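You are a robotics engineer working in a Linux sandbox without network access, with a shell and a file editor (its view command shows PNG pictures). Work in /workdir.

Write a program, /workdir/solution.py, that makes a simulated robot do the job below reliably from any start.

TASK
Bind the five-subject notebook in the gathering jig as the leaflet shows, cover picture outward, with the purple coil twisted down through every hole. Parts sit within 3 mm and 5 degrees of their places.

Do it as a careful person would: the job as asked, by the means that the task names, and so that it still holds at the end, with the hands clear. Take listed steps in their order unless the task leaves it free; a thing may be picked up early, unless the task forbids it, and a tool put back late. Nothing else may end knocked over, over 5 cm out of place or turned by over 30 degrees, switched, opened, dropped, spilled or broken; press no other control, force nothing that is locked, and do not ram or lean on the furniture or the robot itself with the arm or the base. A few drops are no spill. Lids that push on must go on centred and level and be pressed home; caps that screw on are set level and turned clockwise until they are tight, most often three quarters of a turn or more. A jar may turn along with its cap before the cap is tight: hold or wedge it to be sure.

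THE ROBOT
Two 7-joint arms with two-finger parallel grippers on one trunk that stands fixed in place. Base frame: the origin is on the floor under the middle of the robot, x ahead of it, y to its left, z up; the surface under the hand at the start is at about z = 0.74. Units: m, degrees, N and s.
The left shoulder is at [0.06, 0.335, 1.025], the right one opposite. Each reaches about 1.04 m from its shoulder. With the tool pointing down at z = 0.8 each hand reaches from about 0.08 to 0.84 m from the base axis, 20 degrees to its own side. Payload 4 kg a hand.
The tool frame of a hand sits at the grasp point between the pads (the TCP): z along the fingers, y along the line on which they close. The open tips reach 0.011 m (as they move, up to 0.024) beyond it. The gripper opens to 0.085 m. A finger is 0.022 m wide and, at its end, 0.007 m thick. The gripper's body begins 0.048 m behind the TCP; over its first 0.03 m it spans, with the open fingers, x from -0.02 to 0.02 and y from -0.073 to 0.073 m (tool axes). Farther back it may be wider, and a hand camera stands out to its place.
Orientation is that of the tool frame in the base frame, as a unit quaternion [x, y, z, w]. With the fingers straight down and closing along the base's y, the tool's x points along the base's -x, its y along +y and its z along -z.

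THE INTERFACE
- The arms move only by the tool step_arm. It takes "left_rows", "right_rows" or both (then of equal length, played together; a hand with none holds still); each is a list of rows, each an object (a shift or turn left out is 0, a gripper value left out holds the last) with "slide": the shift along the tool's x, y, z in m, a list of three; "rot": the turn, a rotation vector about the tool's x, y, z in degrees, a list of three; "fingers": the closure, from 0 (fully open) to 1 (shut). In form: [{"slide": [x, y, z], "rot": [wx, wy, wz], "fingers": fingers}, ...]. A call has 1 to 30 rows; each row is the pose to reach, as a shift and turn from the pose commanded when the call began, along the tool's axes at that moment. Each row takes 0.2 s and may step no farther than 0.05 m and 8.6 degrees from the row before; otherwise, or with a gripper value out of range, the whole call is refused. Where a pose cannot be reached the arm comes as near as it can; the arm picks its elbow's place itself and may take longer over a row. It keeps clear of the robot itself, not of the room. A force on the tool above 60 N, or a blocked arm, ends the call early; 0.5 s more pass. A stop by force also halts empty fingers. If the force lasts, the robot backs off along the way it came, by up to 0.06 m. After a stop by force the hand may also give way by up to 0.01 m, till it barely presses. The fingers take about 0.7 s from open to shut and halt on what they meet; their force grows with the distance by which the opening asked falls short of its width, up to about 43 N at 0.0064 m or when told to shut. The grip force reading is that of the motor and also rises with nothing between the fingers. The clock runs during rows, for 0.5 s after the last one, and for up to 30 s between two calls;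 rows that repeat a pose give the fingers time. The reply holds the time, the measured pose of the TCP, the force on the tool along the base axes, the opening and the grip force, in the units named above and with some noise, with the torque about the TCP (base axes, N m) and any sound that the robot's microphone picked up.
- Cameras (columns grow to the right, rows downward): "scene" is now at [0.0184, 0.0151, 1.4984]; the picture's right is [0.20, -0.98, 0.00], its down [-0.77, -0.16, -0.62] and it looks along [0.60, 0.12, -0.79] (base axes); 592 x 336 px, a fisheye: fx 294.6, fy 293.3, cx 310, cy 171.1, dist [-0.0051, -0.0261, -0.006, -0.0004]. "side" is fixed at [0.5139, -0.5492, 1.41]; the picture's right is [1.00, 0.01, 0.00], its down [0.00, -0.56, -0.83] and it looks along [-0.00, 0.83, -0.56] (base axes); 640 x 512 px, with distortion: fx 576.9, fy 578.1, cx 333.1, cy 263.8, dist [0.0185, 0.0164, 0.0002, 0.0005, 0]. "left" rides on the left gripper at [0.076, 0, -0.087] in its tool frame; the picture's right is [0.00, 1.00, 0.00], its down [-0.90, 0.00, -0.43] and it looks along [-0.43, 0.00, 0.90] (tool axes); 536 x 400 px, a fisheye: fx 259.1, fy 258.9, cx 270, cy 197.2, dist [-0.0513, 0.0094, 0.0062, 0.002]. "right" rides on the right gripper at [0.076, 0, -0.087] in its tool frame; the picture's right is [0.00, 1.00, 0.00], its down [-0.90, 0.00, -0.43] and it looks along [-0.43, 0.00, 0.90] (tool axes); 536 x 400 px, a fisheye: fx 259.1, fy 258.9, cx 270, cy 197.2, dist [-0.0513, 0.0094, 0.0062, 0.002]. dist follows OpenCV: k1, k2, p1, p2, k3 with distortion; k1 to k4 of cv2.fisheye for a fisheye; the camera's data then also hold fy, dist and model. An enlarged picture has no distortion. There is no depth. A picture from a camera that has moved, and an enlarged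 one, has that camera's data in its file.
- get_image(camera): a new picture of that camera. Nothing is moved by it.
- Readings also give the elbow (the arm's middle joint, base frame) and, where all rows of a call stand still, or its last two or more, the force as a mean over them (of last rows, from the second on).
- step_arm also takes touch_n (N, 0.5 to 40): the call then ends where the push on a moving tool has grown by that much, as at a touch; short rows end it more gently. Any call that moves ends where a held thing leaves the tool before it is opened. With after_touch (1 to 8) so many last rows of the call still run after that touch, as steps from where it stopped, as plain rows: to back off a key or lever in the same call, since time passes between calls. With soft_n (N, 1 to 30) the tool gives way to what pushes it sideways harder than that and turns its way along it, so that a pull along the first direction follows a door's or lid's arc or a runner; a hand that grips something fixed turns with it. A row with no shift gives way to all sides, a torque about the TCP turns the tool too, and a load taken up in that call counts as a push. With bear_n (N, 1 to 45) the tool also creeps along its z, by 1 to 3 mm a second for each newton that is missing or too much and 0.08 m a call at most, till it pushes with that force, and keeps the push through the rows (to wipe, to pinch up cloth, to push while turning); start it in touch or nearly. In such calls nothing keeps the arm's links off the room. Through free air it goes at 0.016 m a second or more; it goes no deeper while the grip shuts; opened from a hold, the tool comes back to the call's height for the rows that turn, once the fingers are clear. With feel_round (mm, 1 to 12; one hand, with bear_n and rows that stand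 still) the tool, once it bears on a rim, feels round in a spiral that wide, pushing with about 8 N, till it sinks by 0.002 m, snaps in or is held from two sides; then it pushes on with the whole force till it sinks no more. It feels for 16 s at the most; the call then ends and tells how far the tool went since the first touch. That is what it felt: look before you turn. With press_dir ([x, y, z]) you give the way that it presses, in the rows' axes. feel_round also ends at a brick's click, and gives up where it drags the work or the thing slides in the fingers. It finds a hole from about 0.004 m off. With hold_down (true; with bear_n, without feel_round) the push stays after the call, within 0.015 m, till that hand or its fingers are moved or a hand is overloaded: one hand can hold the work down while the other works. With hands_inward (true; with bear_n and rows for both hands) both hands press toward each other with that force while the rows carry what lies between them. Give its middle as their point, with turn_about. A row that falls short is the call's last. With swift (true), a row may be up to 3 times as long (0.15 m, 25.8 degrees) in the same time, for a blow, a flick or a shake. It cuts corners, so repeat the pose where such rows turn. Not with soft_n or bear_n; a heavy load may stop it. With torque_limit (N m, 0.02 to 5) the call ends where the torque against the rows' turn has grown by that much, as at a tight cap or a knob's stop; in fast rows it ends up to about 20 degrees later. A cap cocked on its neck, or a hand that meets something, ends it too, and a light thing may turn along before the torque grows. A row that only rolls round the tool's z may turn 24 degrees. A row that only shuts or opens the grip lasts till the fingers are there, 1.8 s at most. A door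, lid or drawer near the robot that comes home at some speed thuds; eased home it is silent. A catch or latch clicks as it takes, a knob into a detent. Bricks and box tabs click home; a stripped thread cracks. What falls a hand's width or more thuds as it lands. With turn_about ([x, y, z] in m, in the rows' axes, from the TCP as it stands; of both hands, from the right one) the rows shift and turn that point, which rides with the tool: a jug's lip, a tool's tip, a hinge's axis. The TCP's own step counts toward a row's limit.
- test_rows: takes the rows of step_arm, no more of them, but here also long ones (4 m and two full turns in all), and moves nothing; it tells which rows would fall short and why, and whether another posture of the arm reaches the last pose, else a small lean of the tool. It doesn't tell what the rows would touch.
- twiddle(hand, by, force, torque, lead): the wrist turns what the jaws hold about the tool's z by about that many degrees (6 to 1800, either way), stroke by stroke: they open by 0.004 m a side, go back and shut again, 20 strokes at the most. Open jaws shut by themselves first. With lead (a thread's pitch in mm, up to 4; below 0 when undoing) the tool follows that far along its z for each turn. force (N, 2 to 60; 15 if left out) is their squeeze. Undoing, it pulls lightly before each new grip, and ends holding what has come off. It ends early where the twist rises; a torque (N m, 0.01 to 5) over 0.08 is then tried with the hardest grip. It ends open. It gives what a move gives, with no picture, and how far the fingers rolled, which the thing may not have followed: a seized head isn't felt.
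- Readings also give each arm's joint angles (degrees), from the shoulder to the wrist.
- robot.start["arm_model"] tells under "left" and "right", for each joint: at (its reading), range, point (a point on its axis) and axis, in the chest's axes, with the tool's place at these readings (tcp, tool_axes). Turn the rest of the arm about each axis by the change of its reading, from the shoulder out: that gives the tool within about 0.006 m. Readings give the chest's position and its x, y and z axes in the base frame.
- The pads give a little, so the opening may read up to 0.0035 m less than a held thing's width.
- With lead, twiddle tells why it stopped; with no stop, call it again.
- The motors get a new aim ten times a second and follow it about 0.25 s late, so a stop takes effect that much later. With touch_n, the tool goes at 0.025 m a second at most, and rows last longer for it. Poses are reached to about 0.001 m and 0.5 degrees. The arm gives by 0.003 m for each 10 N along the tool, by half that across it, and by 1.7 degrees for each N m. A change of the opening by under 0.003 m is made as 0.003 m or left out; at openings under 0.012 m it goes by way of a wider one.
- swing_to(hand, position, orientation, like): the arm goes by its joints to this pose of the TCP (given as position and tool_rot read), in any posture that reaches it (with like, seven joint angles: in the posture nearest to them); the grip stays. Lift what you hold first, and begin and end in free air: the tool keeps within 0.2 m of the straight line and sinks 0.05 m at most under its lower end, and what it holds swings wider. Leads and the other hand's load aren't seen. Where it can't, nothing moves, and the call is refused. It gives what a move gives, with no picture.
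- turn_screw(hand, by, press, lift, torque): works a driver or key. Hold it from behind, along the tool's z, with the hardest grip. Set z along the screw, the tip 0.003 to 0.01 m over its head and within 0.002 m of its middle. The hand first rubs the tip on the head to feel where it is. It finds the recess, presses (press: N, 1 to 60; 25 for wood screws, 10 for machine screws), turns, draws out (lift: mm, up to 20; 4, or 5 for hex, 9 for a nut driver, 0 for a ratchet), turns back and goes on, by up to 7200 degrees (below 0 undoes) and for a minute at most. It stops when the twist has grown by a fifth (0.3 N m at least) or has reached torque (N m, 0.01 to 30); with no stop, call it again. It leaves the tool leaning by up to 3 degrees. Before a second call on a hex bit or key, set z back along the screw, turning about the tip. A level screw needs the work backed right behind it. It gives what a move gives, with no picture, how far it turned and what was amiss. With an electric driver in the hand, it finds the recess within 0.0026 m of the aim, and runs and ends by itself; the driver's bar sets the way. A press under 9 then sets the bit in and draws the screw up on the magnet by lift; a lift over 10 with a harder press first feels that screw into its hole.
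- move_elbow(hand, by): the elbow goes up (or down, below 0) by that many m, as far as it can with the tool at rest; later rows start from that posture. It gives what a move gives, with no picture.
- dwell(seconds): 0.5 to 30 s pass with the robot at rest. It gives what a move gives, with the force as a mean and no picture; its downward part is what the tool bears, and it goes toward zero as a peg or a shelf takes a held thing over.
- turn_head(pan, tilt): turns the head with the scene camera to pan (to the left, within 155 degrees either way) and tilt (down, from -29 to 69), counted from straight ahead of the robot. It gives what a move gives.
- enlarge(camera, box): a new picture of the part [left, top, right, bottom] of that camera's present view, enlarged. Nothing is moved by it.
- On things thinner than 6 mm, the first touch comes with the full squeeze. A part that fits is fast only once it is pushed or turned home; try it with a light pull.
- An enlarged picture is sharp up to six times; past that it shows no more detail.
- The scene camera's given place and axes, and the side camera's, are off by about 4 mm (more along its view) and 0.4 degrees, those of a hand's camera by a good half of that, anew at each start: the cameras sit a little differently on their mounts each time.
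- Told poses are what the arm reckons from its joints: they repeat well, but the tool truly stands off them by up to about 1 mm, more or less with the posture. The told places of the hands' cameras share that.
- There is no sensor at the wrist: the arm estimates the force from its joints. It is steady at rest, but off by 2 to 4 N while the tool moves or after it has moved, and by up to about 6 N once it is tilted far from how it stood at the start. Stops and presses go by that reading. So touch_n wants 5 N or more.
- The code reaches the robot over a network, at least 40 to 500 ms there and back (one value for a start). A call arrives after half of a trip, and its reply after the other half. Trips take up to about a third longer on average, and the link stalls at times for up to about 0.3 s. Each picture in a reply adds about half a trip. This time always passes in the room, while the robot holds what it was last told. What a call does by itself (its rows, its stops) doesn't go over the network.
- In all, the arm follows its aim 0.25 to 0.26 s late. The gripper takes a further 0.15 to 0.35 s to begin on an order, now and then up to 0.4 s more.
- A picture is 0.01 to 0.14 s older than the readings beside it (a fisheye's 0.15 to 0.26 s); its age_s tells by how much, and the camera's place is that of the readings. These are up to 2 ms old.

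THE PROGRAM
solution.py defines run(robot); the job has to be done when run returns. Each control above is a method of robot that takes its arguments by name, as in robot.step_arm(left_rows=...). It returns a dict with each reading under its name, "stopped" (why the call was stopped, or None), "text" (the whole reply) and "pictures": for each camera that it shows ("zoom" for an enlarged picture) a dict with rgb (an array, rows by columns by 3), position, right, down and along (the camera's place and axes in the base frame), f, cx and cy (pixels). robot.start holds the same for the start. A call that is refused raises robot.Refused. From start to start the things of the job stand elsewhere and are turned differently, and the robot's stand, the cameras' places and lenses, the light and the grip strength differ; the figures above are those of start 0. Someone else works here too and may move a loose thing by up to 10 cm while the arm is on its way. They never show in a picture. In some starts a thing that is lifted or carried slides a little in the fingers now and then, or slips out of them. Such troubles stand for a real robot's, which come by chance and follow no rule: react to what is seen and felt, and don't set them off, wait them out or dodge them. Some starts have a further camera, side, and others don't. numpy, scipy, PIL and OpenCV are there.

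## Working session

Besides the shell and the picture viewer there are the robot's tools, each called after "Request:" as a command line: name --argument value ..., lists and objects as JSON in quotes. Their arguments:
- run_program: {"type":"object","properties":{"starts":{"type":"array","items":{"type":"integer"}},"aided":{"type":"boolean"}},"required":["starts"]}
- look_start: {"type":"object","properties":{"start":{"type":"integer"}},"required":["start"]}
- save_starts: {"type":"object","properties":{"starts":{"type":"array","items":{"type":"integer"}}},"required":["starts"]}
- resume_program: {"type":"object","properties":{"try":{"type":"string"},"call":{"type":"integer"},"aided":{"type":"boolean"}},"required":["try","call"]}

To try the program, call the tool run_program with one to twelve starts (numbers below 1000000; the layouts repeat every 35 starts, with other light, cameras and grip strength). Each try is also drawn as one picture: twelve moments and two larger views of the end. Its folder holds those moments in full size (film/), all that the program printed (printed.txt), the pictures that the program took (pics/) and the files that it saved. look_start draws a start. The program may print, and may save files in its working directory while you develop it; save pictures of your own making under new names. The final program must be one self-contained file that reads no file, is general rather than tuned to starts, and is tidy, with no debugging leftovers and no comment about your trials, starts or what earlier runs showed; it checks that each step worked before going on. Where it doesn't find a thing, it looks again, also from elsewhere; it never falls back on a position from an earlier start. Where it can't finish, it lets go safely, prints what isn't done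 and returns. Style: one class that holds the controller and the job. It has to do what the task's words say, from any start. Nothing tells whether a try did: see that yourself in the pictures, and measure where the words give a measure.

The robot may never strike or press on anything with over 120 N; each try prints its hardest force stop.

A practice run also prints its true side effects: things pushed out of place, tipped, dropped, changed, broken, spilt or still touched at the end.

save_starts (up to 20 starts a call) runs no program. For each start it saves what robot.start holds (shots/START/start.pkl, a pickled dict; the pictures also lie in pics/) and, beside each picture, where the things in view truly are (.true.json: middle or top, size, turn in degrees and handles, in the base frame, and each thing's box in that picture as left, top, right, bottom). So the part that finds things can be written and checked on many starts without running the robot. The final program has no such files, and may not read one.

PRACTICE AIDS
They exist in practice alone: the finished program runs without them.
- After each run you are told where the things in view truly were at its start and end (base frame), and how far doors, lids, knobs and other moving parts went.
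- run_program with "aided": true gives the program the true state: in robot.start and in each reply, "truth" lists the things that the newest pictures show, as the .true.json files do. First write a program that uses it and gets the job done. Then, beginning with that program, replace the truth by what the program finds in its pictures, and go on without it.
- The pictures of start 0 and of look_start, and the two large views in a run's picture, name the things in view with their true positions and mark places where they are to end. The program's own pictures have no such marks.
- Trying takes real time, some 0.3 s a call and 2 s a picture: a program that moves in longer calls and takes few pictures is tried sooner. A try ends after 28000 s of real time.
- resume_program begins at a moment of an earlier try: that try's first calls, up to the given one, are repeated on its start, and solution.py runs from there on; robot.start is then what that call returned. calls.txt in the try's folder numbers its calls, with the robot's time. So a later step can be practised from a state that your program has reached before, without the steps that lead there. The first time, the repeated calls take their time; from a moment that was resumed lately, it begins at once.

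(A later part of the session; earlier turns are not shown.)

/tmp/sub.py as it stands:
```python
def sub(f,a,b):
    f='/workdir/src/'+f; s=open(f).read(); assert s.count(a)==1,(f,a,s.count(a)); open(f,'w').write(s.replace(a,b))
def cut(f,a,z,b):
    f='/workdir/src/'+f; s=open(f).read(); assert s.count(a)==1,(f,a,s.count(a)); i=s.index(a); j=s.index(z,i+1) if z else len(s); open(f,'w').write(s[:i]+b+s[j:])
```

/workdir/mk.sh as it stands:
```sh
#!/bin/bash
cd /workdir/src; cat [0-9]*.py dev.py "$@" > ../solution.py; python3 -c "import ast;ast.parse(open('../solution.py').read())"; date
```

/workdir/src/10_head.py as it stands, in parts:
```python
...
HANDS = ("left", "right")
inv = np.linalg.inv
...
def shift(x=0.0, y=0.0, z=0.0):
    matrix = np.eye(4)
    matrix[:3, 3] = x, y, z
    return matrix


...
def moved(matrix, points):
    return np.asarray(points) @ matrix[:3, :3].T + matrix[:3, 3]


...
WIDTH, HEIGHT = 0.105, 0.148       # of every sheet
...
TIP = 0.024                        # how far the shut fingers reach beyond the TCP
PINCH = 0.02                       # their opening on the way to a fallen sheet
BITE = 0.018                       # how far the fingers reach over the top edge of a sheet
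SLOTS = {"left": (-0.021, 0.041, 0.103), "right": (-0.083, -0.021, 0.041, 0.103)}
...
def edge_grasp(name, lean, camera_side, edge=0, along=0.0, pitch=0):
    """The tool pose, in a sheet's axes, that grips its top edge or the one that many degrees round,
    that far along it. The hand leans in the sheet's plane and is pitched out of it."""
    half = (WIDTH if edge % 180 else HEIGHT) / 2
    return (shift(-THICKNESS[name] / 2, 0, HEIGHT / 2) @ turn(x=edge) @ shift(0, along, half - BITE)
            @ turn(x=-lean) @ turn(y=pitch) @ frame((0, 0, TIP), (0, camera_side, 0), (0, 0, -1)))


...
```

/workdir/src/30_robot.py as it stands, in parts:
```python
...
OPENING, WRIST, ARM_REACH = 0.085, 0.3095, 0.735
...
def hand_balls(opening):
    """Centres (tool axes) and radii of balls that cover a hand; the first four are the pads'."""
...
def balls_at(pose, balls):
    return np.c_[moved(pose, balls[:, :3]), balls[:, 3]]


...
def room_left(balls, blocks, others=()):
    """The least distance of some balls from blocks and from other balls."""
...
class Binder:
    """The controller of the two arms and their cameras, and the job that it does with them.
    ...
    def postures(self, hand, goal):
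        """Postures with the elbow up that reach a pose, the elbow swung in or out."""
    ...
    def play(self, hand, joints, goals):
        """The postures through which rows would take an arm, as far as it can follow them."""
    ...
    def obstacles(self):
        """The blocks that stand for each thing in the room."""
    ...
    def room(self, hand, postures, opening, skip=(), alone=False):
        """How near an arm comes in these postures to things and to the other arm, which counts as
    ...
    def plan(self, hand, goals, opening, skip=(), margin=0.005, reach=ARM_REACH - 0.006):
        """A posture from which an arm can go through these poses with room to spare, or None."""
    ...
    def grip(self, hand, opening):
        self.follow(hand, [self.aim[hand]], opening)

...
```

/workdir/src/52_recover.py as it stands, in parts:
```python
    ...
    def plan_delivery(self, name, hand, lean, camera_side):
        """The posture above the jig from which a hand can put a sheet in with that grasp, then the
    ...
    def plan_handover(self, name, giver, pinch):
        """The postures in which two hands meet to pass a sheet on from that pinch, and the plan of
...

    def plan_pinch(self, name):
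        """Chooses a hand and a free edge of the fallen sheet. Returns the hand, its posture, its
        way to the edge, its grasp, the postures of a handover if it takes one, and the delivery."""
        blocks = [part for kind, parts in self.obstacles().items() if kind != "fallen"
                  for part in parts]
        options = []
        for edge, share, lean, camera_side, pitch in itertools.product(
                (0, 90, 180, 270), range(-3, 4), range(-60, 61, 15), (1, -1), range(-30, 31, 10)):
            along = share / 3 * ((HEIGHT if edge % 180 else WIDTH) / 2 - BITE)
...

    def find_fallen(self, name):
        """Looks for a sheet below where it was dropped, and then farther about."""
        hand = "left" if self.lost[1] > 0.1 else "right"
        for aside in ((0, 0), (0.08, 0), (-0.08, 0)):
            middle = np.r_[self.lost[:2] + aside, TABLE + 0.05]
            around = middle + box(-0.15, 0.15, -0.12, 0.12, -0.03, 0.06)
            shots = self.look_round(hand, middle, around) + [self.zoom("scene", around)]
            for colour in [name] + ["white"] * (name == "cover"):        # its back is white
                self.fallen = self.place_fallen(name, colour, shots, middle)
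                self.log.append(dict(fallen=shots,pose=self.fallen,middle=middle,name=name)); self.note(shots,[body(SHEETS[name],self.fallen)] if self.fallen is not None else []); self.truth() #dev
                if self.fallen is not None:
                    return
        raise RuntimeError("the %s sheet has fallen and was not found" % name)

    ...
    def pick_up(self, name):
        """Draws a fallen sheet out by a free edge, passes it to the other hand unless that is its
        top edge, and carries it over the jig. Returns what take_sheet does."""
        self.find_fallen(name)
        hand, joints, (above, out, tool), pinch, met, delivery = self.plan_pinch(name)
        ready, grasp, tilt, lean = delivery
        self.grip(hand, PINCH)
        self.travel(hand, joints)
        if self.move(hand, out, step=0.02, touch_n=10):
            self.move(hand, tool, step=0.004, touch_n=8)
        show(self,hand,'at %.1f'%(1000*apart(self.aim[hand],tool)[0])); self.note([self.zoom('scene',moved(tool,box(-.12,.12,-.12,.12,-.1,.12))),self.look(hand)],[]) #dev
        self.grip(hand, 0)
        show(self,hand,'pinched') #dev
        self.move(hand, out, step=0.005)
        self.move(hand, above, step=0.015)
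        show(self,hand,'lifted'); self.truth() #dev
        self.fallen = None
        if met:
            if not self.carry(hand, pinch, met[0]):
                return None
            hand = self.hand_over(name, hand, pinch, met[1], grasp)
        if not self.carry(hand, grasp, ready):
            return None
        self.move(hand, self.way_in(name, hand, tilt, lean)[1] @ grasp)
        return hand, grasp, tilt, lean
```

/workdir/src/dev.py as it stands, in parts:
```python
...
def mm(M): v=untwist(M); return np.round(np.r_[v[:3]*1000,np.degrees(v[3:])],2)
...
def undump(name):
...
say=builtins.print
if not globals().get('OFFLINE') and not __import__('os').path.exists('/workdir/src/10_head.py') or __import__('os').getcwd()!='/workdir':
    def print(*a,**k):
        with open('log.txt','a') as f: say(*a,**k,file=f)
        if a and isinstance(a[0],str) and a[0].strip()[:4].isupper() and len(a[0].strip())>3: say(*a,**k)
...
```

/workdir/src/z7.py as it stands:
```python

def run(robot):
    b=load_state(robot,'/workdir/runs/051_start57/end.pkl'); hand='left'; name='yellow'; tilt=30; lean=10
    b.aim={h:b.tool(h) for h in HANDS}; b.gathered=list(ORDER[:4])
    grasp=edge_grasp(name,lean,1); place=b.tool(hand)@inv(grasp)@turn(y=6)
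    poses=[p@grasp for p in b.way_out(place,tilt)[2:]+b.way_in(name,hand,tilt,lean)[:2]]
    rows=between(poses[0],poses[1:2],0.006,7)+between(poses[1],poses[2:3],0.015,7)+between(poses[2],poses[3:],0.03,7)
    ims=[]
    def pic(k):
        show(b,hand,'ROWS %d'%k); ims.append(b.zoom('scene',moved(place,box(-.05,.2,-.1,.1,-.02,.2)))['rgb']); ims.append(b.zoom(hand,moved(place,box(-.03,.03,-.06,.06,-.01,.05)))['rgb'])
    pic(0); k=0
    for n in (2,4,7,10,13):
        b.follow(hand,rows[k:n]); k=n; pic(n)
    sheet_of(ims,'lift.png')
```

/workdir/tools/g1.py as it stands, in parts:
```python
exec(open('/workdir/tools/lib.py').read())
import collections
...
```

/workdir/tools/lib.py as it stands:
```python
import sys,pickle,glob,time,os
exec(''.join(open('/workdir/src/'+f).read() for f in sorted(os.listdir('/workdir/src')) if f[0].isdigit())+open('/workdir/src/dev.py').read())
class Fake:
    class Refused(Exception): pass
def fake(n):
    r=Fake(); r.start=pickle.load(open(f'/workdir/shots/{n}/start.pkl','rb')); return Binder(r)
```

View /workdir/v/a.png

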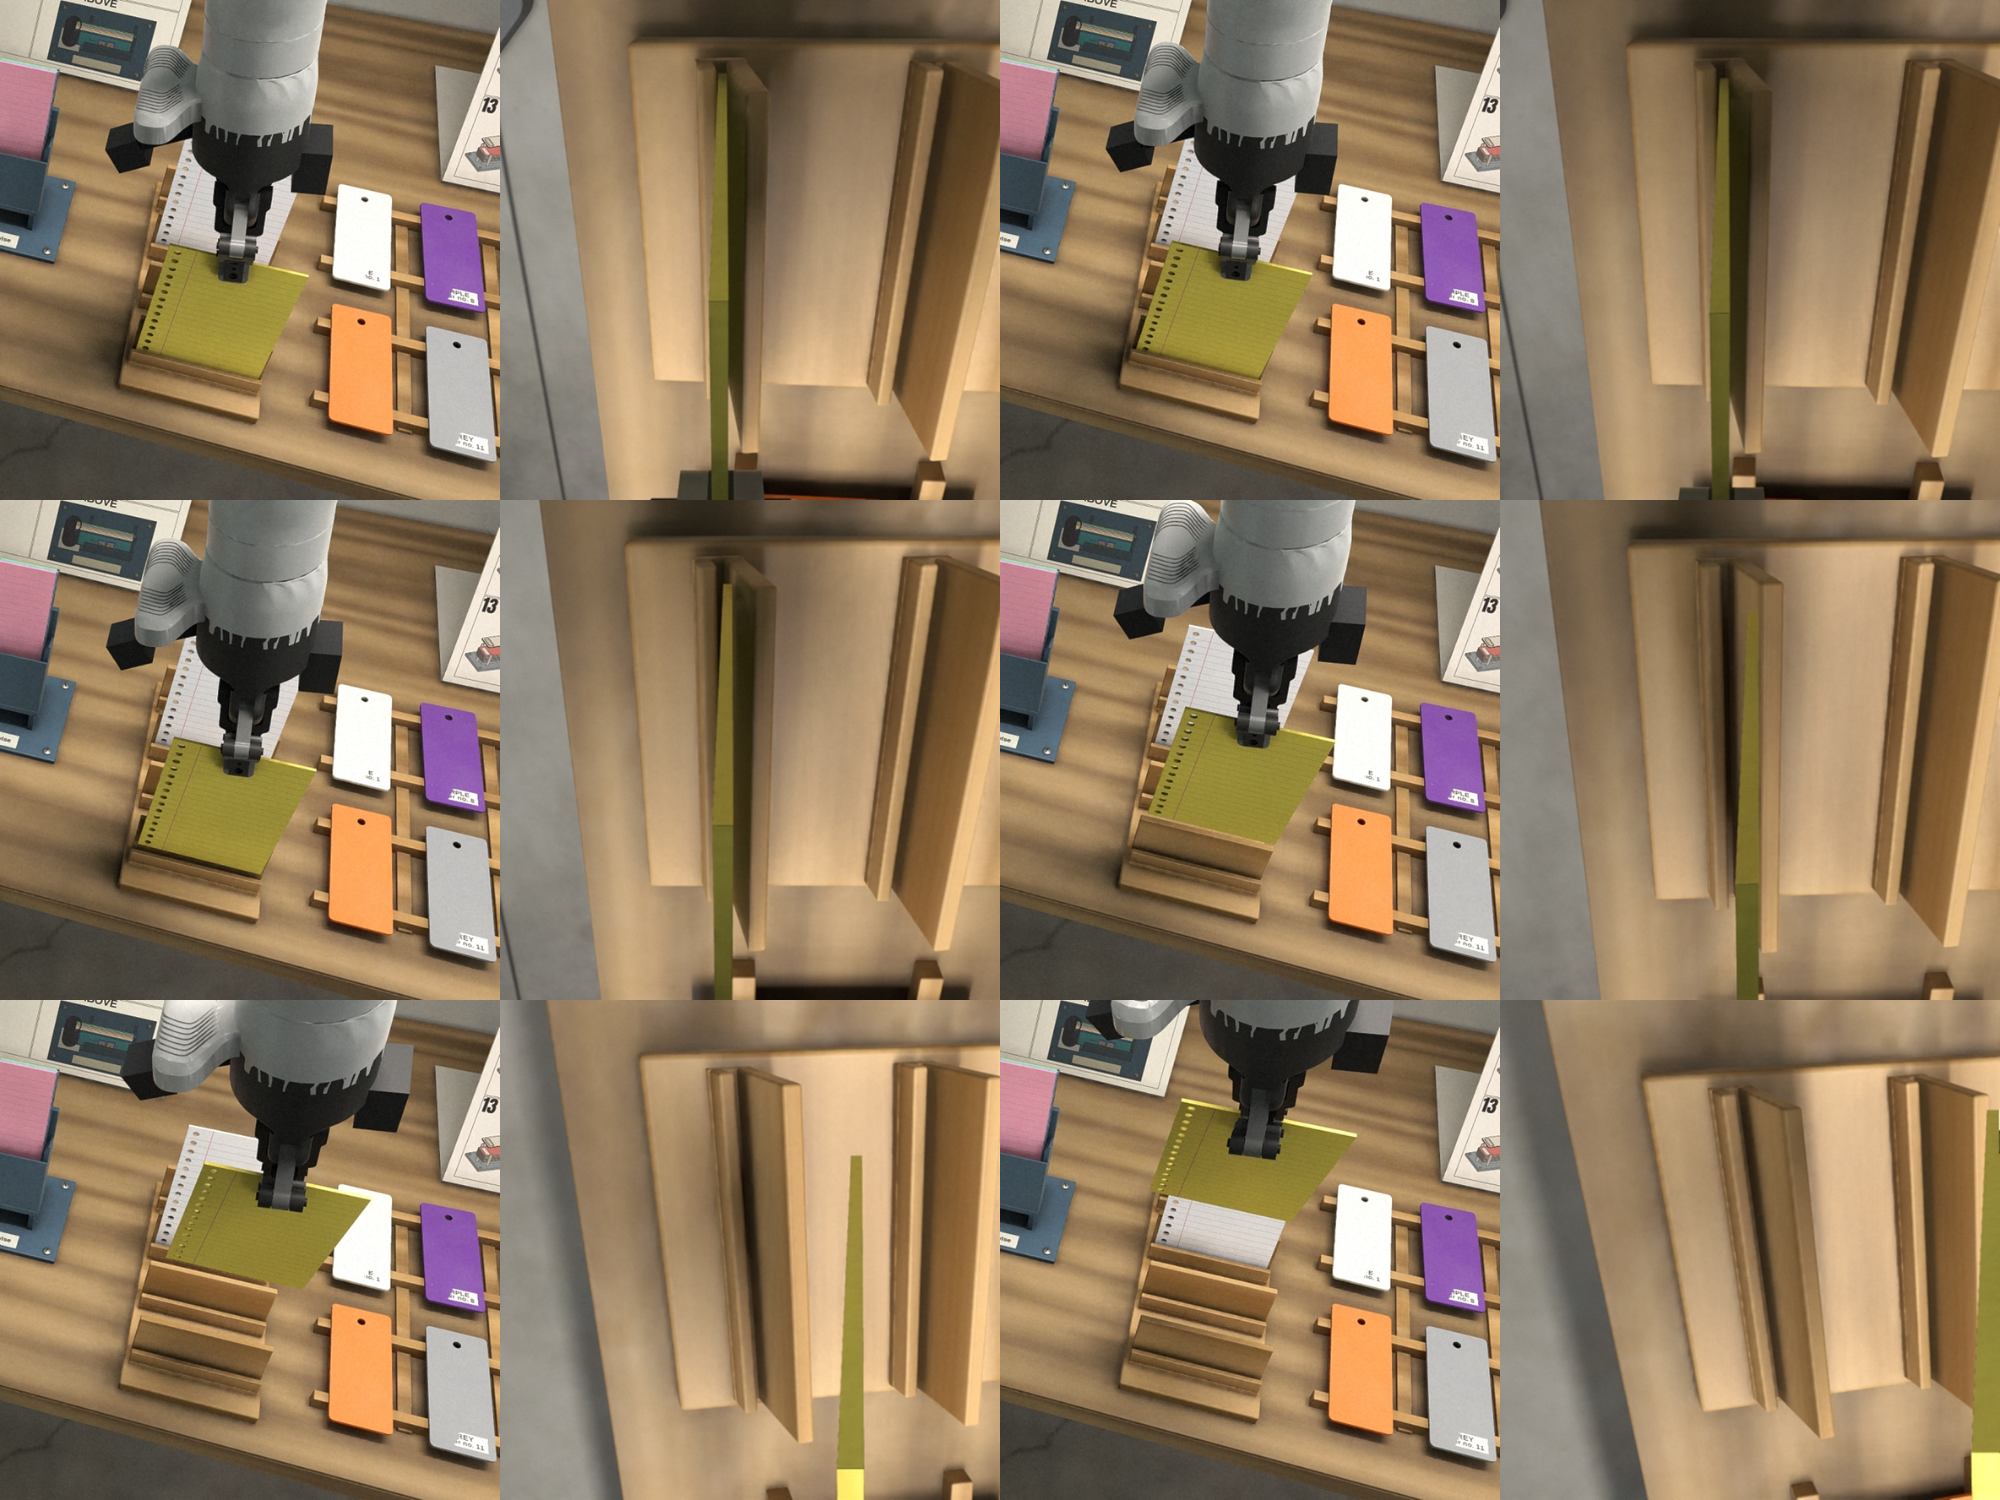

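```bash
cd /workdir; sed -i 's#for n in (2,4,7,10,13):#for n in (12,15,18):#' src/z7.py; ./mk.sh z7.py
```

```text
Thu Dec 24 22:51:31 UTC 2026
```

Request:
resume_program --try "051_start57" --call 190

```text
start 57: the program ran to its end; ended at 415 s after 11 calls; force stops 0; side effects: nb yellow is still touched; picture: runs/054_start57/film.png
truly, at the start (base frame, m): back board middle [0.589, -0.086, 0.829], turned -89.0 degrees; punched section middle [0.791, 0.355, 0.829], turned -91.0 degrees; punched section middle [0.712, -0.085, 0.829], turned -89.0 degrees; punched section middle [0.667, 0.356, 0.829], turned -91.0 degrees; punched section middle [0.526, -0.087, 0.829], turned -89.0 degrees; punched section middle [0.65, -0.085, 0.829], turned -89.0 degrees; front cover middle [0.729, 0.356, 0.829], turned -91.0 degrees; short binding coil middle [0.591, 0.357, 0.837], turned -91.0 degrees; sample board middle [0.563, -0.228, 0.755], turned -90.0 degrees; sample board middle [0.563, -0.31, 0.755], turned -90.0 degrees; collating rack middle [0.61, -0.086, 0.77], turned -89.0 degrees; drying rack middle [0.641, -0.31, 0.747], turned -90.0 degrees; sample board middle [0.563, -0.392, 0.755], turned -91.0 degrees; sample board middle [0.719, -0.228, 0.755], turned -91.0 degrees; sample board middle [0.719, -0.31, 0.755], turned -89.0 degrees; collating rack middle [0.688, 0.356, 0.78], turned -91.0 degrees
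truly, at the end (base frame, m): back board middle [0.669, 0.141, 0.843], turned -90.0 degrees; punched section middle [0.666, 0.143, 0.844], turned -90.0 degrees; punched section middle [0.664, 0.141, 0.844], turned -90.0 degrees; punched section middle [0.662, 0.142, 0.844], turned -90.0 degrees; punched section middle [0.583, 0.065, 1.018], turned -90.0 degrees; punched section middle [0.65, -0.085, 0.829], turned -89.0 degrees; front cover middle [0.711, 0.356, 0.829], turned -91.0 degrees; short binding coil middle [0.572, 0.358, 0.837], turned -91.0 degrees; collating rack middle [0.61, -0.086, 0.77], turned -89.0 degrees; sample board middle [0.563, -0.31, 0.755], turned -90.0 degrees; sample board middle [0.563, -0.392, 0.755], turned -91.0 degrees; sample board middle [0.563, -0.228, 0.755], turned -90.0 degrees
ROWS 0 l 405.1 [0.523, -0.0828, 0.9094] F [1.2, -1.0, 0.4] T [0.18, 0.37, 0.07] w 0.0023 j7 -131.6 
ROWS 12 l 409.1 [0.4727, -0.083, 1.085] F [1.9, 1.6, -0.4] T [-0.24, 0.38, -0.07] w 0.0023 j7 -145.6 
ROWS 15 l 411.4 [0.5131, -0.0073, 1.0892] F [0.1, 0.2, -0.4] T [-0.18, 0.18, 0.05] w 0.0023 j7 -133.8 
ROWS 18 l 413.7 [0.5544, 0.0673, 1.0934] F [1.1, 1.5, -0.7] T [-0.34, 0.27, -0.14] w 0.0023 j7 -120.5
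```

```bash
cd /workdir; sed -i 's#for n in (12,15,18):#for n in (len(rows),):#' src/z7.py; ./mk.sh z7.py
```

```text
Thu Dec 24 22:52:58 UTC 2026
```

Request:
resume_program --try "051_start57" --call 190

```text
start 57: the program ran to its end; ended at 413 s after 5 calls; force stops 0; side effects: nb yellow is still touched; picture: runs/055_start57/film.png
truly, at the start (base frame, m): back board middle [0.589, -0.086, 0.829], turned -89.0 degrees; punched section middle [0.791, 0.355, 0.829], turned -91.0 degrees; punched section middle [0.712, -0.085, 0.829], turned -89.0 degrees; punched section middle [0.667, 0.356, 0.829], turned -91.0 degrees; punched section middle [0.526, -0.087, 0.829], turned -89.0 degrees; punched section middle [0.65, -0.085, 0.829], turned -89.0 degrees; front cover middle [0.729, 0.356, 0.829], turned -91.0 degrees; short binding coil middle [0.591, 0.357, 0.837], turned -91.0 degrees; sample board middle [0.563, -0.228, 0.755], turned -90.0 degrees; sample board middle [0.563, -0.31, 0.755], turned -90.0 degrees; collating rack middle [0.61, -0.086, 0.77], turned -89.0 degrees; drying rack middle [0.641, -0.31, 0.747], turned -90.0 degrees; sample board middle [0.563, -0.392, 0.755], turned -91.0 degrees; sample board middle [0.719, -0.228, 0.755], turned -91.0 degrees; sample board middle [0.719, -0.31, 0.755], turned -89.0 degrees; collating rack middle [0.688, 0.356, 0.78], turned -91.0 degrees
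truly, at the end (base frame, m): back board middle [0.669, 0.141, 0.843], turned -90.0 degrees; punched section middle [0.666, 0.143, 0.844], turned -90.0 degrees; punched section middle [0.664, 0.141, 0.844], turned -90.0 degrees; punched section middle [0.662, 0.142, 0.844], turned -90.0 degrees; punched section middle [0.663, 0.141, 0.933], turned -90.0 degrees; punched section middle [0.65, -0.085, 0.829], turned -89.0 degrees; front cover middle [0.711, 0.356, 0.829], turned -91.0 degrees; short binding coil middle [0.572, 0.358, 0.837], turned -91.0 degrees; collating rack middle [0.669, 0.357, 0.78], turned -91.0 degrees; collating rack middle [0.61, -0.086, 0.77], turned -89.0 degrees; leaflet middle [0.976, 0.191, 0.873], turned -93.0 degrees; sample board middle [0.563, -0.31, 0.755], turned -90.0 degrees; sample board middle [0.563, -0.392, 0.755], turned -91.0 degrees
ROWS 0 l 405.1 [0.523, -0.0828, 0.9094] F [1.2, -1.0, 0.4] T [0.18, 0.37, 0.07] w 0.0023 j7 -131.6 
ROWS 25 l 411.7 [0.6652, 0.1437, 1.0139] F [0.6, 0.5, 0.8] T [-0.15, 0.18, -0.03] w 0.0023 j7 -106.2
```

```bash
cd /workdir; cat tools/g2.py | cut -c1-200; ls runs/051_start95/*.pkl; ls runs/051_start95/n*.jpg | tail -3; cp $(ls runs/051_start95/n*.jpg | tail -2 | head -1) /tmp/a.jpg; python3 -c "
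import cv2; i=cv2.imread('/tmp/a.jpg'); cv2.imwrite('/workdir/v/a.png',cv2.resize(i,None,fx=.75,fy=.75,interpolation=cv2.INTER_AREA))"
```

```text
exec(open('/workdir/tools/f2.py').read())
import re
def samples():
    for n,b,d,t in cases():
        if not t: continue
        name=d['name']; b.fallen=None; b.loads={}
        for k in ORDER[:ORDER.index(name)+1]: b.waiting.pop(k,None)
        yield n+name[:2],b,name,[(d['shots'],np.r_[moved(d['lost'],(0,0,HEIGHT/2))[:2],TABLE+.05])],np.array(t['centre']),t['tilt']
    for r in sorted(glob.glob('runs/047_*')):
        lost=sorted(glob.glob(r+'/lost?.pkl')); L=open(r+'/log.txt').read()
        order=re.findall(r'saved (\w+)',L)
        for f in lost:
            k=int(f[-5]); name=ORDER[k]; nxt=order[order.index('lost%d'%k)+1]
            log=[e for e in undump(f'{r}/{nxt}_log.pkl') if e.get('name')==name]
            if not log: continue
            b=Binder.__new__(Binder); b.__dict__.update(undump(f)); b.reading=b.last; b.waiting.pop(name)
            J=shift(round((b.jig[0,3]-.008)/.05)*.05+.008,round((b.jig[1,3]+.008)/.05)*.05-.008,.74)@POCKET
            sub=L[L.index('saved lost%d'%k):]; T=re.search(r' fallen .*?\n   T ([^\n]*)',sub,re.S).group(1)
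            c=[(moved(J,np.array(list(map(float,m[1:4])))/1000+(0,0,.074)),int(m[5])) for m in re.findall(r'(\w)\((\S+) (\S+) (\S+)\|(\S+) (\d+)\)',T) if m[0]=={'back board':'b','cover':'f'}.get(name,
            c.sort(key=lambda e:np.linalg.norm(e[0][:2]-log[0]['middle'][:2]))
            seen=[]; [seen.append((e['fallen'],e['middle'])) for e in log if not seen or (e['middle']!=seen[-1][1]).any()]
            yield (r[-3:]+name[:2],b,name,seen[:3])+(c[0] if c else (np.zeros(3),0))
if __name__=='__main__':
  print=lambda *a,**k: L.append(' '.join(map(str,a)))
  for i,(tag,b,name,sets,centre,tilt) in enumerate(samples()):
    a=sys.argv[1:]
    if a[0] in '01' and i%2!=int(a[0]) or a[0] not in '01' and tag not in a: continue
    t0=time.time()
    for k,((shots,middle),colour) in enumerate(itertools.product(sets,[name]+['white']*(name=='cover'))):
        L=[]; b.fallen=b.place_fallen(name,colour,shots,middle)
        if b.fallen is not None: break
    t1=time.time()
    if b.fallen is not None and 'noplan' not in a:
        try: b.plan_pinch(name)
        except RuntimeError as e: L.append('NONE')
    txt=' '.join(' '.join(l for l in L if 'handover' not in l).split()).replace('marks ','')
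    say(tag,tilt,'try%d'%k,'e%.0f'%(1000*np.linalg.norm(moved(b.fallen,(-.001,0,HEIGHT/2))-centre)) if b.fallen is not None else 'LOST',re.sub(r'fallen \[.*?\]','',txt)[:135],'%.0f+%.0fs'%(t1-t0,time.
runs/051_start95/end.pkl
runs/051_start95/end_log.pkl
runs/051_start95/n065.jpg
runs/051_start95/n066.jpg
runs/051_start95/n067.jpg
```

View /workdir/v/a.png

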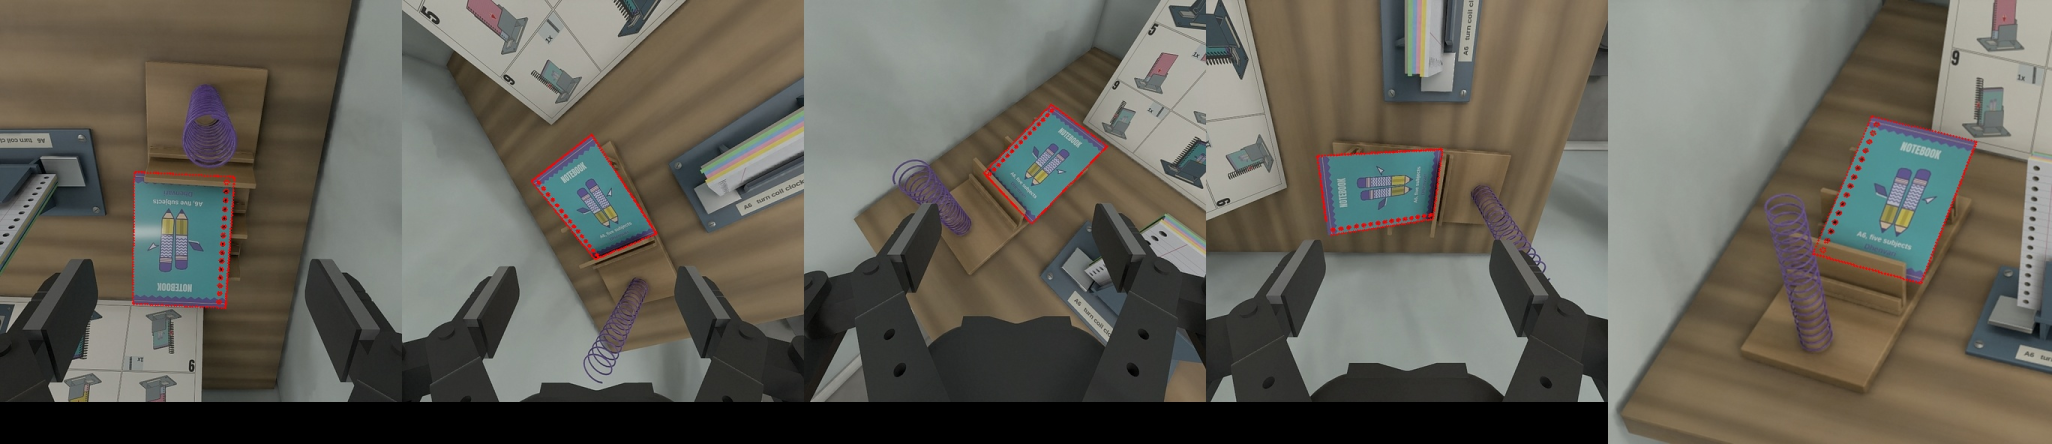

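```bash
cd /workdir; cat > tools/h1.py <<'EOF'
exec(open('/workdir/tools/lib.py').read())
import re,collections
def cases():
    for r in sorted(glob.glob('/workdir/runs/048_*'))+['/workdir/runs/051_start95']:
        L=open(r+'/log.txt').read()
        for m in re.finditer(r'SETBACK the fallen (.*?) sheet has no free edge.*?saved (\w+)',L,re.S):
            b=Binder.__new__(Binder); b.__dict__.update(undump(f'{r}/{m.group(2)}.pkl')); b.reading=b.last
            yield r.split('start')[1]+m.group(1)[:2],b,m.group(1)
def options(b,name):
    blocks = [part for kind, parts in b.obstacles().items() if kind != "fallen" for part in parts]
    out=[]
    for edge, share, lean, cs, pitch in itertools.product((0, 90, 180, 270), range(-3, 4), range(-60, 61, 15), (1, -1), range(-30, 31, 10)):
        along = share / 3 * ((HEIGHT if edge % 180 else WIDTH) / 2 - BITE)
        tool = b.fallen @ edge_grasp(name, lean, cs, edge, along, pitch)
        if room_left(balls_at(tool, hand_balls(PINCH)), blocks)>0.001:
            outward = -(b.fallen @ edge_grasp(name, 0, 1, edge, 0, pitch))[:3, 2]; o = shift(*(0.07 * outward)) @ tool
            out.append(((edge,share,lean,cs,pitch),[shift(z=max(0.08, 1 - o[2, 3])) @ o, o, tool]))
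    return out
if __name__=='__main__':
  for tag,b,name in cases():
    ops=options(b,name); why=collections.Counter()
    for key,way in ops:
        for hand in HANDS:
            wr=np.linalg.norm([moved(g,(0,0,-WRIST))-b.arms[hand]['points'][1] for g in way],axis=1).max()
            if wr>ARM_REACH-.006: why[hand[0]+'reach']+=1; continue
            P=b.postures(hand,way[0])
            pl=[b.play(hand,j,way) for j in P if abs(j[4])<1.4]; pl=[p for p in pl if p]
            if not pl: why[hand[0]+'joint']+=1; continue
            rm=max(b.room(hand,p,PINCH,('fallen',),alone=True) for p in pl)
            why[hand[0]+('room' if rm<=.001 else 'OK')]+=1
    c=moved(inv(b.jig)@b.fallen,(0,0,HEIGHT/2))
    say(tag,'jig',b.jig[:2,3].round(2),'rel',c.round(3),'tilt',round(np.degrees(np.arccos(abs(b.fallen[2,0])))),len(ops),dict(why))
EOF
time python3 tools/h1.py
```

```text
222ba jig [0.66 0.14] rel [-0.015 -0.228  0.077] tilt 66 54 {'lreach': 54, 'rreach': 44, 'rroom': 10}
223gr jig [0.56 0.24] rel [0.12  0.216 0.057] tilt 38 15 {'lreach': 6, 'rreach': 15, 'lOK': 8, 'lroom': 1}
223bl jig [0.56 0.24] rel [ 0.212 -0.181  0.061] tilt 53 0 {}
225ba jig [0.56 0.19] rel [ 0.055 -0.204  0.086] tilt 67 2 {'lreach': 2, 'rreach': 2}
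228gr jig [0.66 0.14] rel [0.118 0.279 0.034] tilt 25 27 {'lreach': 25, 'rreach': 27, 'lroom': 1, 'lOK': 1}
228co jig [0.66 0.14] rel [-0.001  0.259  0.067] tilt 37 253 {'lreach': 250, 'rreach': 250, 'lroom': 3, 'rroom': 3}
248bl jig [0.61 0.19] rel [ 0.206 -0.288  0.011] tilt 5 0 {}
95co jig [0.66 0.14] rel [0.054 0.187 0.065] tilt 20 90 {'lreach': 87, 'rreach': 87, 'lroom': 3, 'rroom': 3}
real	0m8.248s
user	0m8.319s
sys	0m0.065s
```

```bash
cd /workdir; cat > tools/h2.py <<'EOF'
exec(open('/workdir/tools/h1.py').read().split("if __name__")[0])
def options(b,name,pitches):
    blocks = [part for kind, parts in b.obstacles().items() if kind != "fallen" for part in parts]
    out=[]
    for edge, share, lean, cs, pitch in itertools.product((0, 90, 180, 270), range(-3, 4), range(-60, 61, 15), (1, -1), pitches):
        along = share / 3 * ((HEIGHT if edge % 180 else WIDTH) / 2 - BITE)
        tool = b.fallen @ edge_grasp(name, lean, cs, edge, along, pitch)
        op=0.034
        if room_left(balls_at(tool, hand_balls(op)), blocks)>0.001:
            outward = -(b.fallen @ edge_grasp(name, 0, 1, edge, 0, np.sign(pitch)*30))[:3, 2]; o = shift(*(0.05 * outward)) @ tool
            out.append(((edge,share,lean,cs,pitch),[shift(z=max(0.08, 1 - o[2, 3])) @ o, o, tool]))
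    return out
for tag,b,name in cases():
  for p in (40,50,60):
    ops=options(b,name,(p,-p)); why=collections.Counter(); ok=[]
    for key,way in ops:
        for hand in HANDS:
            if b.plan(hand,way,0.034,('fallen',),0.001) is not None: ok.append((hand[0],)+key)
    say(tag,p,len(ops),len(ok),ok[:6])
EOF
time python3 tools/h2.py; sed -n '/def plan_handover/,/def plan_pinch/p' src/52_recover.py | head -5
```

```text
222ba 40 0 0 []
222ba 50 0 0 []
222ba 60 0 0 []
223gr 40 54 28 [('l', 0, -3, -60, 1, -40), ('l', 0, -3, -60, -1, -40), ('l', 0, -2, -60, 1, -40), ('l', 0, -2, -60, -1, -40), ('l', 0, -1, -60, 1, -40), ('l', 0, -1, -60, -1, -40)]
223gr 50 100 43 [('l', 0, -3, -60, 1, -50), ('l', 0, -3, -60, -1, -50), ('l', 0, -3, -45, 1, -50), ('l', 0, -3, -45, -1, -50), ('l', 0, -2, -60, 1, -50), ('l', 0, -2, -60, -1, -50)]
223gr 60 99 91 [('l', 0, -3, -60, 1, -60), ('l', 0, -3, -60, -1, -60), ('l', 0, -3, -45, 1, -60), ('l', 0, -3, -45, -1, -60), ('l', 0, -3, -30, 1, -60), ('l', 0, -3, -30, -1, -60)]
223bl 40 0 0 []
223bl 50 0 0 []
223bl 60 0 0 []
225ba 40 46 80 [('r', 0, -3, -15, 1, -40), ('r', 0, -3, -15, -1, -40), ('l', 0, -3, 0, 1, -40), ('r', 0, -3, 0, 1, -40), ('l', 0, -3, 0, -1, -40), ('r', 0, -3, 0, -1, -40)]
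225ba 50 0 0 []
225ba 60 0 0 []
228gr 40 17 1 [('l', 90, -1, 60, -1, 40)]
228gr 50 25 0 []
228gr 60 22 0 []
228co 40 84 20 [('l', 0, -2, -60, 1, -40), ('l', 0, -2, -60, -1, -40), ('l', 0, -1, -60, 1, -40), ('l', 0, -1, -60, -1, -40), ('l', 0, 0, -60, 1, -40), ('l', 0, 0, -60, -1, -40)]
228co 50 114 112 [('l', 0, -3, -60, 1, -50), ('l', 0, -3, -60, -1, -50), ('l', 0, -3, -45, 1, -50), ('l', 0, -3, -45, -1, -50), ('l', 0, -2, -60, 1, -50), ('l', 0, -2, -60, -1, -50)]
228co 60 120 134 [('l', 0, -3, -60, 1, -60), ('l', 0, -3, -60, -1, -60), ('l', 0, -3, -45, 1, -60), ('l', 0, -3, -45, -1, -60), ('l', 0, -3, -30, 1, -60), ('l', 0, -3, -30, -1, -60)]
248bl 40 0 0 []
248bl 50 0 0 []
248bl 60 1 0 []
95co 40 125 2 [('l', 90, -2, -30, -1, -40), ('r', 90, -2, -30, -1, -40)]
95co 50 127 10 [('l', 90, -3, -45, 1, -50), ('l', 90, -3, -45, -1, -50), ('l', 90, -3, -30, -1, -50), ('l', 90, -3, -15, -1, -50), ('r', 90, -3, -15, -1, -50), ('l', 90, -2, -45, 1, -50)]
95co 60 161 16 [('l', 90, -3, -45, 1, -60), ('l', 90, -3, -45, -1, -60), ('l', 90, -3, -30, -1, -60), ('r', 90, -3, -30, -1, -60), ('l', 90, -3, -15, -1, -60), ('r', 90, -3, -15, -1, -60)]
    def plan_handover(self, name, giver, pinch):
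        """The postures in which two hands meet to pass a sheet on from that pinch, and the plan of
        its delivery; None where there are none."""
        taker = HANDS[giver == "left"]
        spins = Rotation.random(8000, 0).as_matrix()
real	0m26.907s
user	0m26.552s
sys	0m0.084s
```

```bash
cd /workdir; python3 - <<'EOF'
exec(open('/tmp/sub.py').read())
C='52_recover.py'
cut(C,'    def plan_pinch(self, name):','    def find_fallen(','''    def pinches(self, name):
        """The ways to pinch the fallen sheet for which the hand has room, the easiest first: the
        tool's way to the edge, its opening, its grasp and, at the top edge, lean and camera side."""
        blocks = [part for kind, parts in self.obstacles().items() if kind != "fallen"
                  for part in parts]
        options = []
        for edge, share, lean, camera_side, pitch in itertools.product(
                (0, 90, 180, 270), range(-3, 4), range(-60, 61, 15), (1, -1), range(-60, 61, 10)):
            along = share / 3 * ((HEIGHT if edge % 180 else WIDTH) / 2 - BITE)
            tool = self.fallen @ edge_grasp(name, lean, camera_side, edge, along, pitch)
            opening = max(0.02, 0.005 + 2 * BITE * abs(np.sin(np.radians(pitch))))
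            room = room_left(balls_at(tool, hand_balls(opening)), blocks)
            if room > 0.001:
                outward = -(self.fallen @ edge_grasp(name, 0, 1, edge, 0, pitch))[:3, 2]
                out = shift(*(0.07 * outward)) @ tool
                direct = edge == share == 0 and (lean, camera_side)
                cost = (max(abs(pitch), 3 * abs(pitch) - 60) + abs(lean) / 5
                        - 1500 * min(room, 0.012) - 25 * bool(direct))
                options.append((cost, [shift(z=max(0.08, 1 - out[2, 3])) @ out, out, tool], opening,
                                edge_grasp(name, lean, camera_side, edge, along), direct))
        print(' options',len(options)) #dev
        return [option[1:] for option in sorted(options, key=lambda option: option[0])]

    def plan_pinch(self, name):
        """Chooses a hand and a pinch. Returns the hand, its posture, its way, its opening, its
        grasp, the postures of a handover if it takes one, and the plan of the delivery."""
        for (way, opening, pinch, direct), hand in itertools.product(self.pinches(name), HANDS):
            joints = self.plan(hand, way, opening, ("fallen",), 0.001)
            if joints is None:
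                continue
            delivery = direct and self.plan_delivery(name, hand, *direct)
            onward = (None, delivery) if delivery else self.plan_handover(name, hand, pinch)
            if onward:
                print(' pinch',hand,direct,mm(inv(way[2])@self.fallen@pinch)[3:],moved(pinch,(0,0,TIP)).round(3),way[2][:3,2].round(2),np.degrees(joints).round()) #dev
                return (hand, joints, way, opening, pinch) + onward
        raise RuntimeError("the fallen %s sheet has no free edge within reach" % name)

''')
sub(C,'(above, out, tool), pinch, met','(above, out, tool), opening, pinch, met')
sub(C,'self.grip(hand, PINCH)','self.grip(hand, opening)')
sub('10_head.py','PINCH = 0.02                       # their opening on the way to a fallen sheet\n','')
EOF
cat > tools/h3.py <<'EOF'
exec(open('/workdir/tools/h1.py').read().split("if __name__")[0])
for tag,b,name in cases():
    t=time.time(); say(tag)
    try: b.plan_pinch(name)
    except RuntimeError as e: say('NONE')
    say('%.0fs'%(time.time()-t))
EOF
time python3 tools/h3.py; for s in 223 225 228; do grep -H "SETBACK\|^saved bad" runs/048_start$s/log.txt; done; awk '$2>780' runs/051_start95/calls.txt
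```

```text
222ba
 options 54
NONE
2s
223gr
 options 275
 pinch left (-60, 1) [40.  0. -0.] [-0.001  0.     0.13 ] [ 0.    0.68 -0.73] [ 12.  60.  20.  31.  25.  91. -54.]
3s
223bl
 options 0
NONE
2s
225ba
 options 18
 pinch left (0, 1) [30. -0. -0.] [-0.001  0.     0.13 ] [ 0.11  0.05 -0.99] [  35.   52.    3.   25.    3.  100. -141.]
2s
228gr
 options 91
NONE
2s
228co
 options 573
 handover right -45 1 [[   4.   21.  -23.   78.  -43.   60. -104.]
 [   4.   25.   -8.   45.  -19.  107. -102.]]
 pinch left False [-40.   0.  -0.] [-0.001 -0.034  0.111] [ 0.57  0.77 -0.28] [ 46.  46.  22.  94.  72.  63. 104.]
3s
248bl
 options 1
NONE
2s
95co
 options 499
 handover right -45 1 [[  10.   19.  -15.   76.  -30.   67. -111.]
 [ -13.   22.  -14.   66.  -32.   94.  -87.]]
 pinch left False [-40.  -0.  -0.] [-0.001 -0.034  0.037] [ 0.61  0.64 -0.47] [ 46.  38.  13.  94.  67.  60. 127.]
2s
runs/048_start223/log.txt:SETBACK the fallen green sheet has no free edge within reach 314.9
runs/048_start223/log.txt:saved bad1 314.9
runs/048_start223/log.txt:SETBACK the fallen blue sheet has no free edge within reach 396.8
runs/048_start223/log.txt:saved bad2 396.8
runs/048_start225/log.txt:SETBACK the fallen back board sheet has no free edge within reach 196.6
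runs/048_start225/log.txt:saved bad0 196.6
runs/048_start225/log.txt:SETBACK the blue sheet has fallen and was not found 393.5
runs/048_start225/log.txt:saved bad2 393.5
runs/048_start228/log.txt:SETBACK the fallen green sheet has no free edge within reach 225.2
runs/048_start228/log.txt:saved bad1 225.2
runs/048_start228/log.txt:SETBACK the fallen cover sheet has no free edge within reach 825.0
runs/048_start228/log.txt:saved bad6 825.0
317 788.1 s swing_to
318 788.5 s enlarge
319 791.5 s get_image
320 793.7 s step_arm
321 795.3 s step_arm
322 795.7 s enlarge
real	0m16.744s
user	0m16.573s
sys	0m0.066s
```

```bash
cd /workdir && ls src tools && cat mkfinal.sh mk.sh && wc -l src/*.py
```

```text
src:
10_head.py
20_vision.py
30_robot.py
40_survey.py
50_gather.py
52_recover.py
55_coil.py
60_thread.py
70_run.py
dev.py
x1.py
x10.py
x11.py
x12.py
x2.py
x3.py
x4.py
x5.py
x6.py
x7.py
x8.py
x9.py
y1.py
y2.py
y3.py
y4.py
y5.py
z1.py
z2.py
z3.py
z4.py
z5.py
z6.py
z7.py

tools:
c.py
exp1.py
f1.py
f2.py
f3.py
f4.py
f5.py
f6.py
f7.py
fit.py
g1.py
g2.py
g3.py
g4.py
geo.py
h1.py
h2.py
h3.py
h4.py
h5.py
jigfit.npy
jigs.npy
k1.py
k2.py
k3.py
k4.py
kin.py
lib.py
lint.py
m1.py
m2.py
m3.py
m4.py
m5.py
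m6.py
m7.py
ml6.npy
mont.py
run1.py
t1.py
t10.py
t2.py
t3.py
t4.py
t5.py
t6.py
t7.py
t8.py
t9.py
xlib.py
#!/bin/bash
cd /workdir/src; cat [0-9]*.py | grep -v '#dev$' > ${1:-../solution.py}; python3 -c "import ast,sys;ast.parse(open('${1:-../solution.py}').read())"; date
#!/bin/bash
cd /workdir/src; cat [0-9]*.py dev.py "$@" > ../solution.py; python3 -c "import ast;ast.parse(open('../solution.py').read())"; date
   253 src/10_head.py
   302 src/20_vision.py
   355 src/30_robot.py
   167 src/40_survey.py
   272 src/50_gather.py
   171 src/52_recover.py
   128 src/55_coil.py
   215 src/60_thread.py
    49 src/70_run.py
    74 src/dev.py
    18 src/x1.py
    18 src/x10.py
    38 src/x11.py
    13 src/x12.py
    26 src/x2.py
    28 src/x3.py
    12 src/x4.py
    26 src/x5.py
    10 src/x6.py
    24 src/x7.py
    12 src/x8.py
    22 src/x9.py
     9 src/y1.py
    15 src/y2.py
    10 src/y3.py
    23 src/y4.py
    23 src/y5.py
     6 src/z1.py
    14 src/z2.py
    36 src/z3.py
    21 src/z4.py
    31 src/z5.py
     7 src/z6.py
    14 src/z7.py
  2442 total
```

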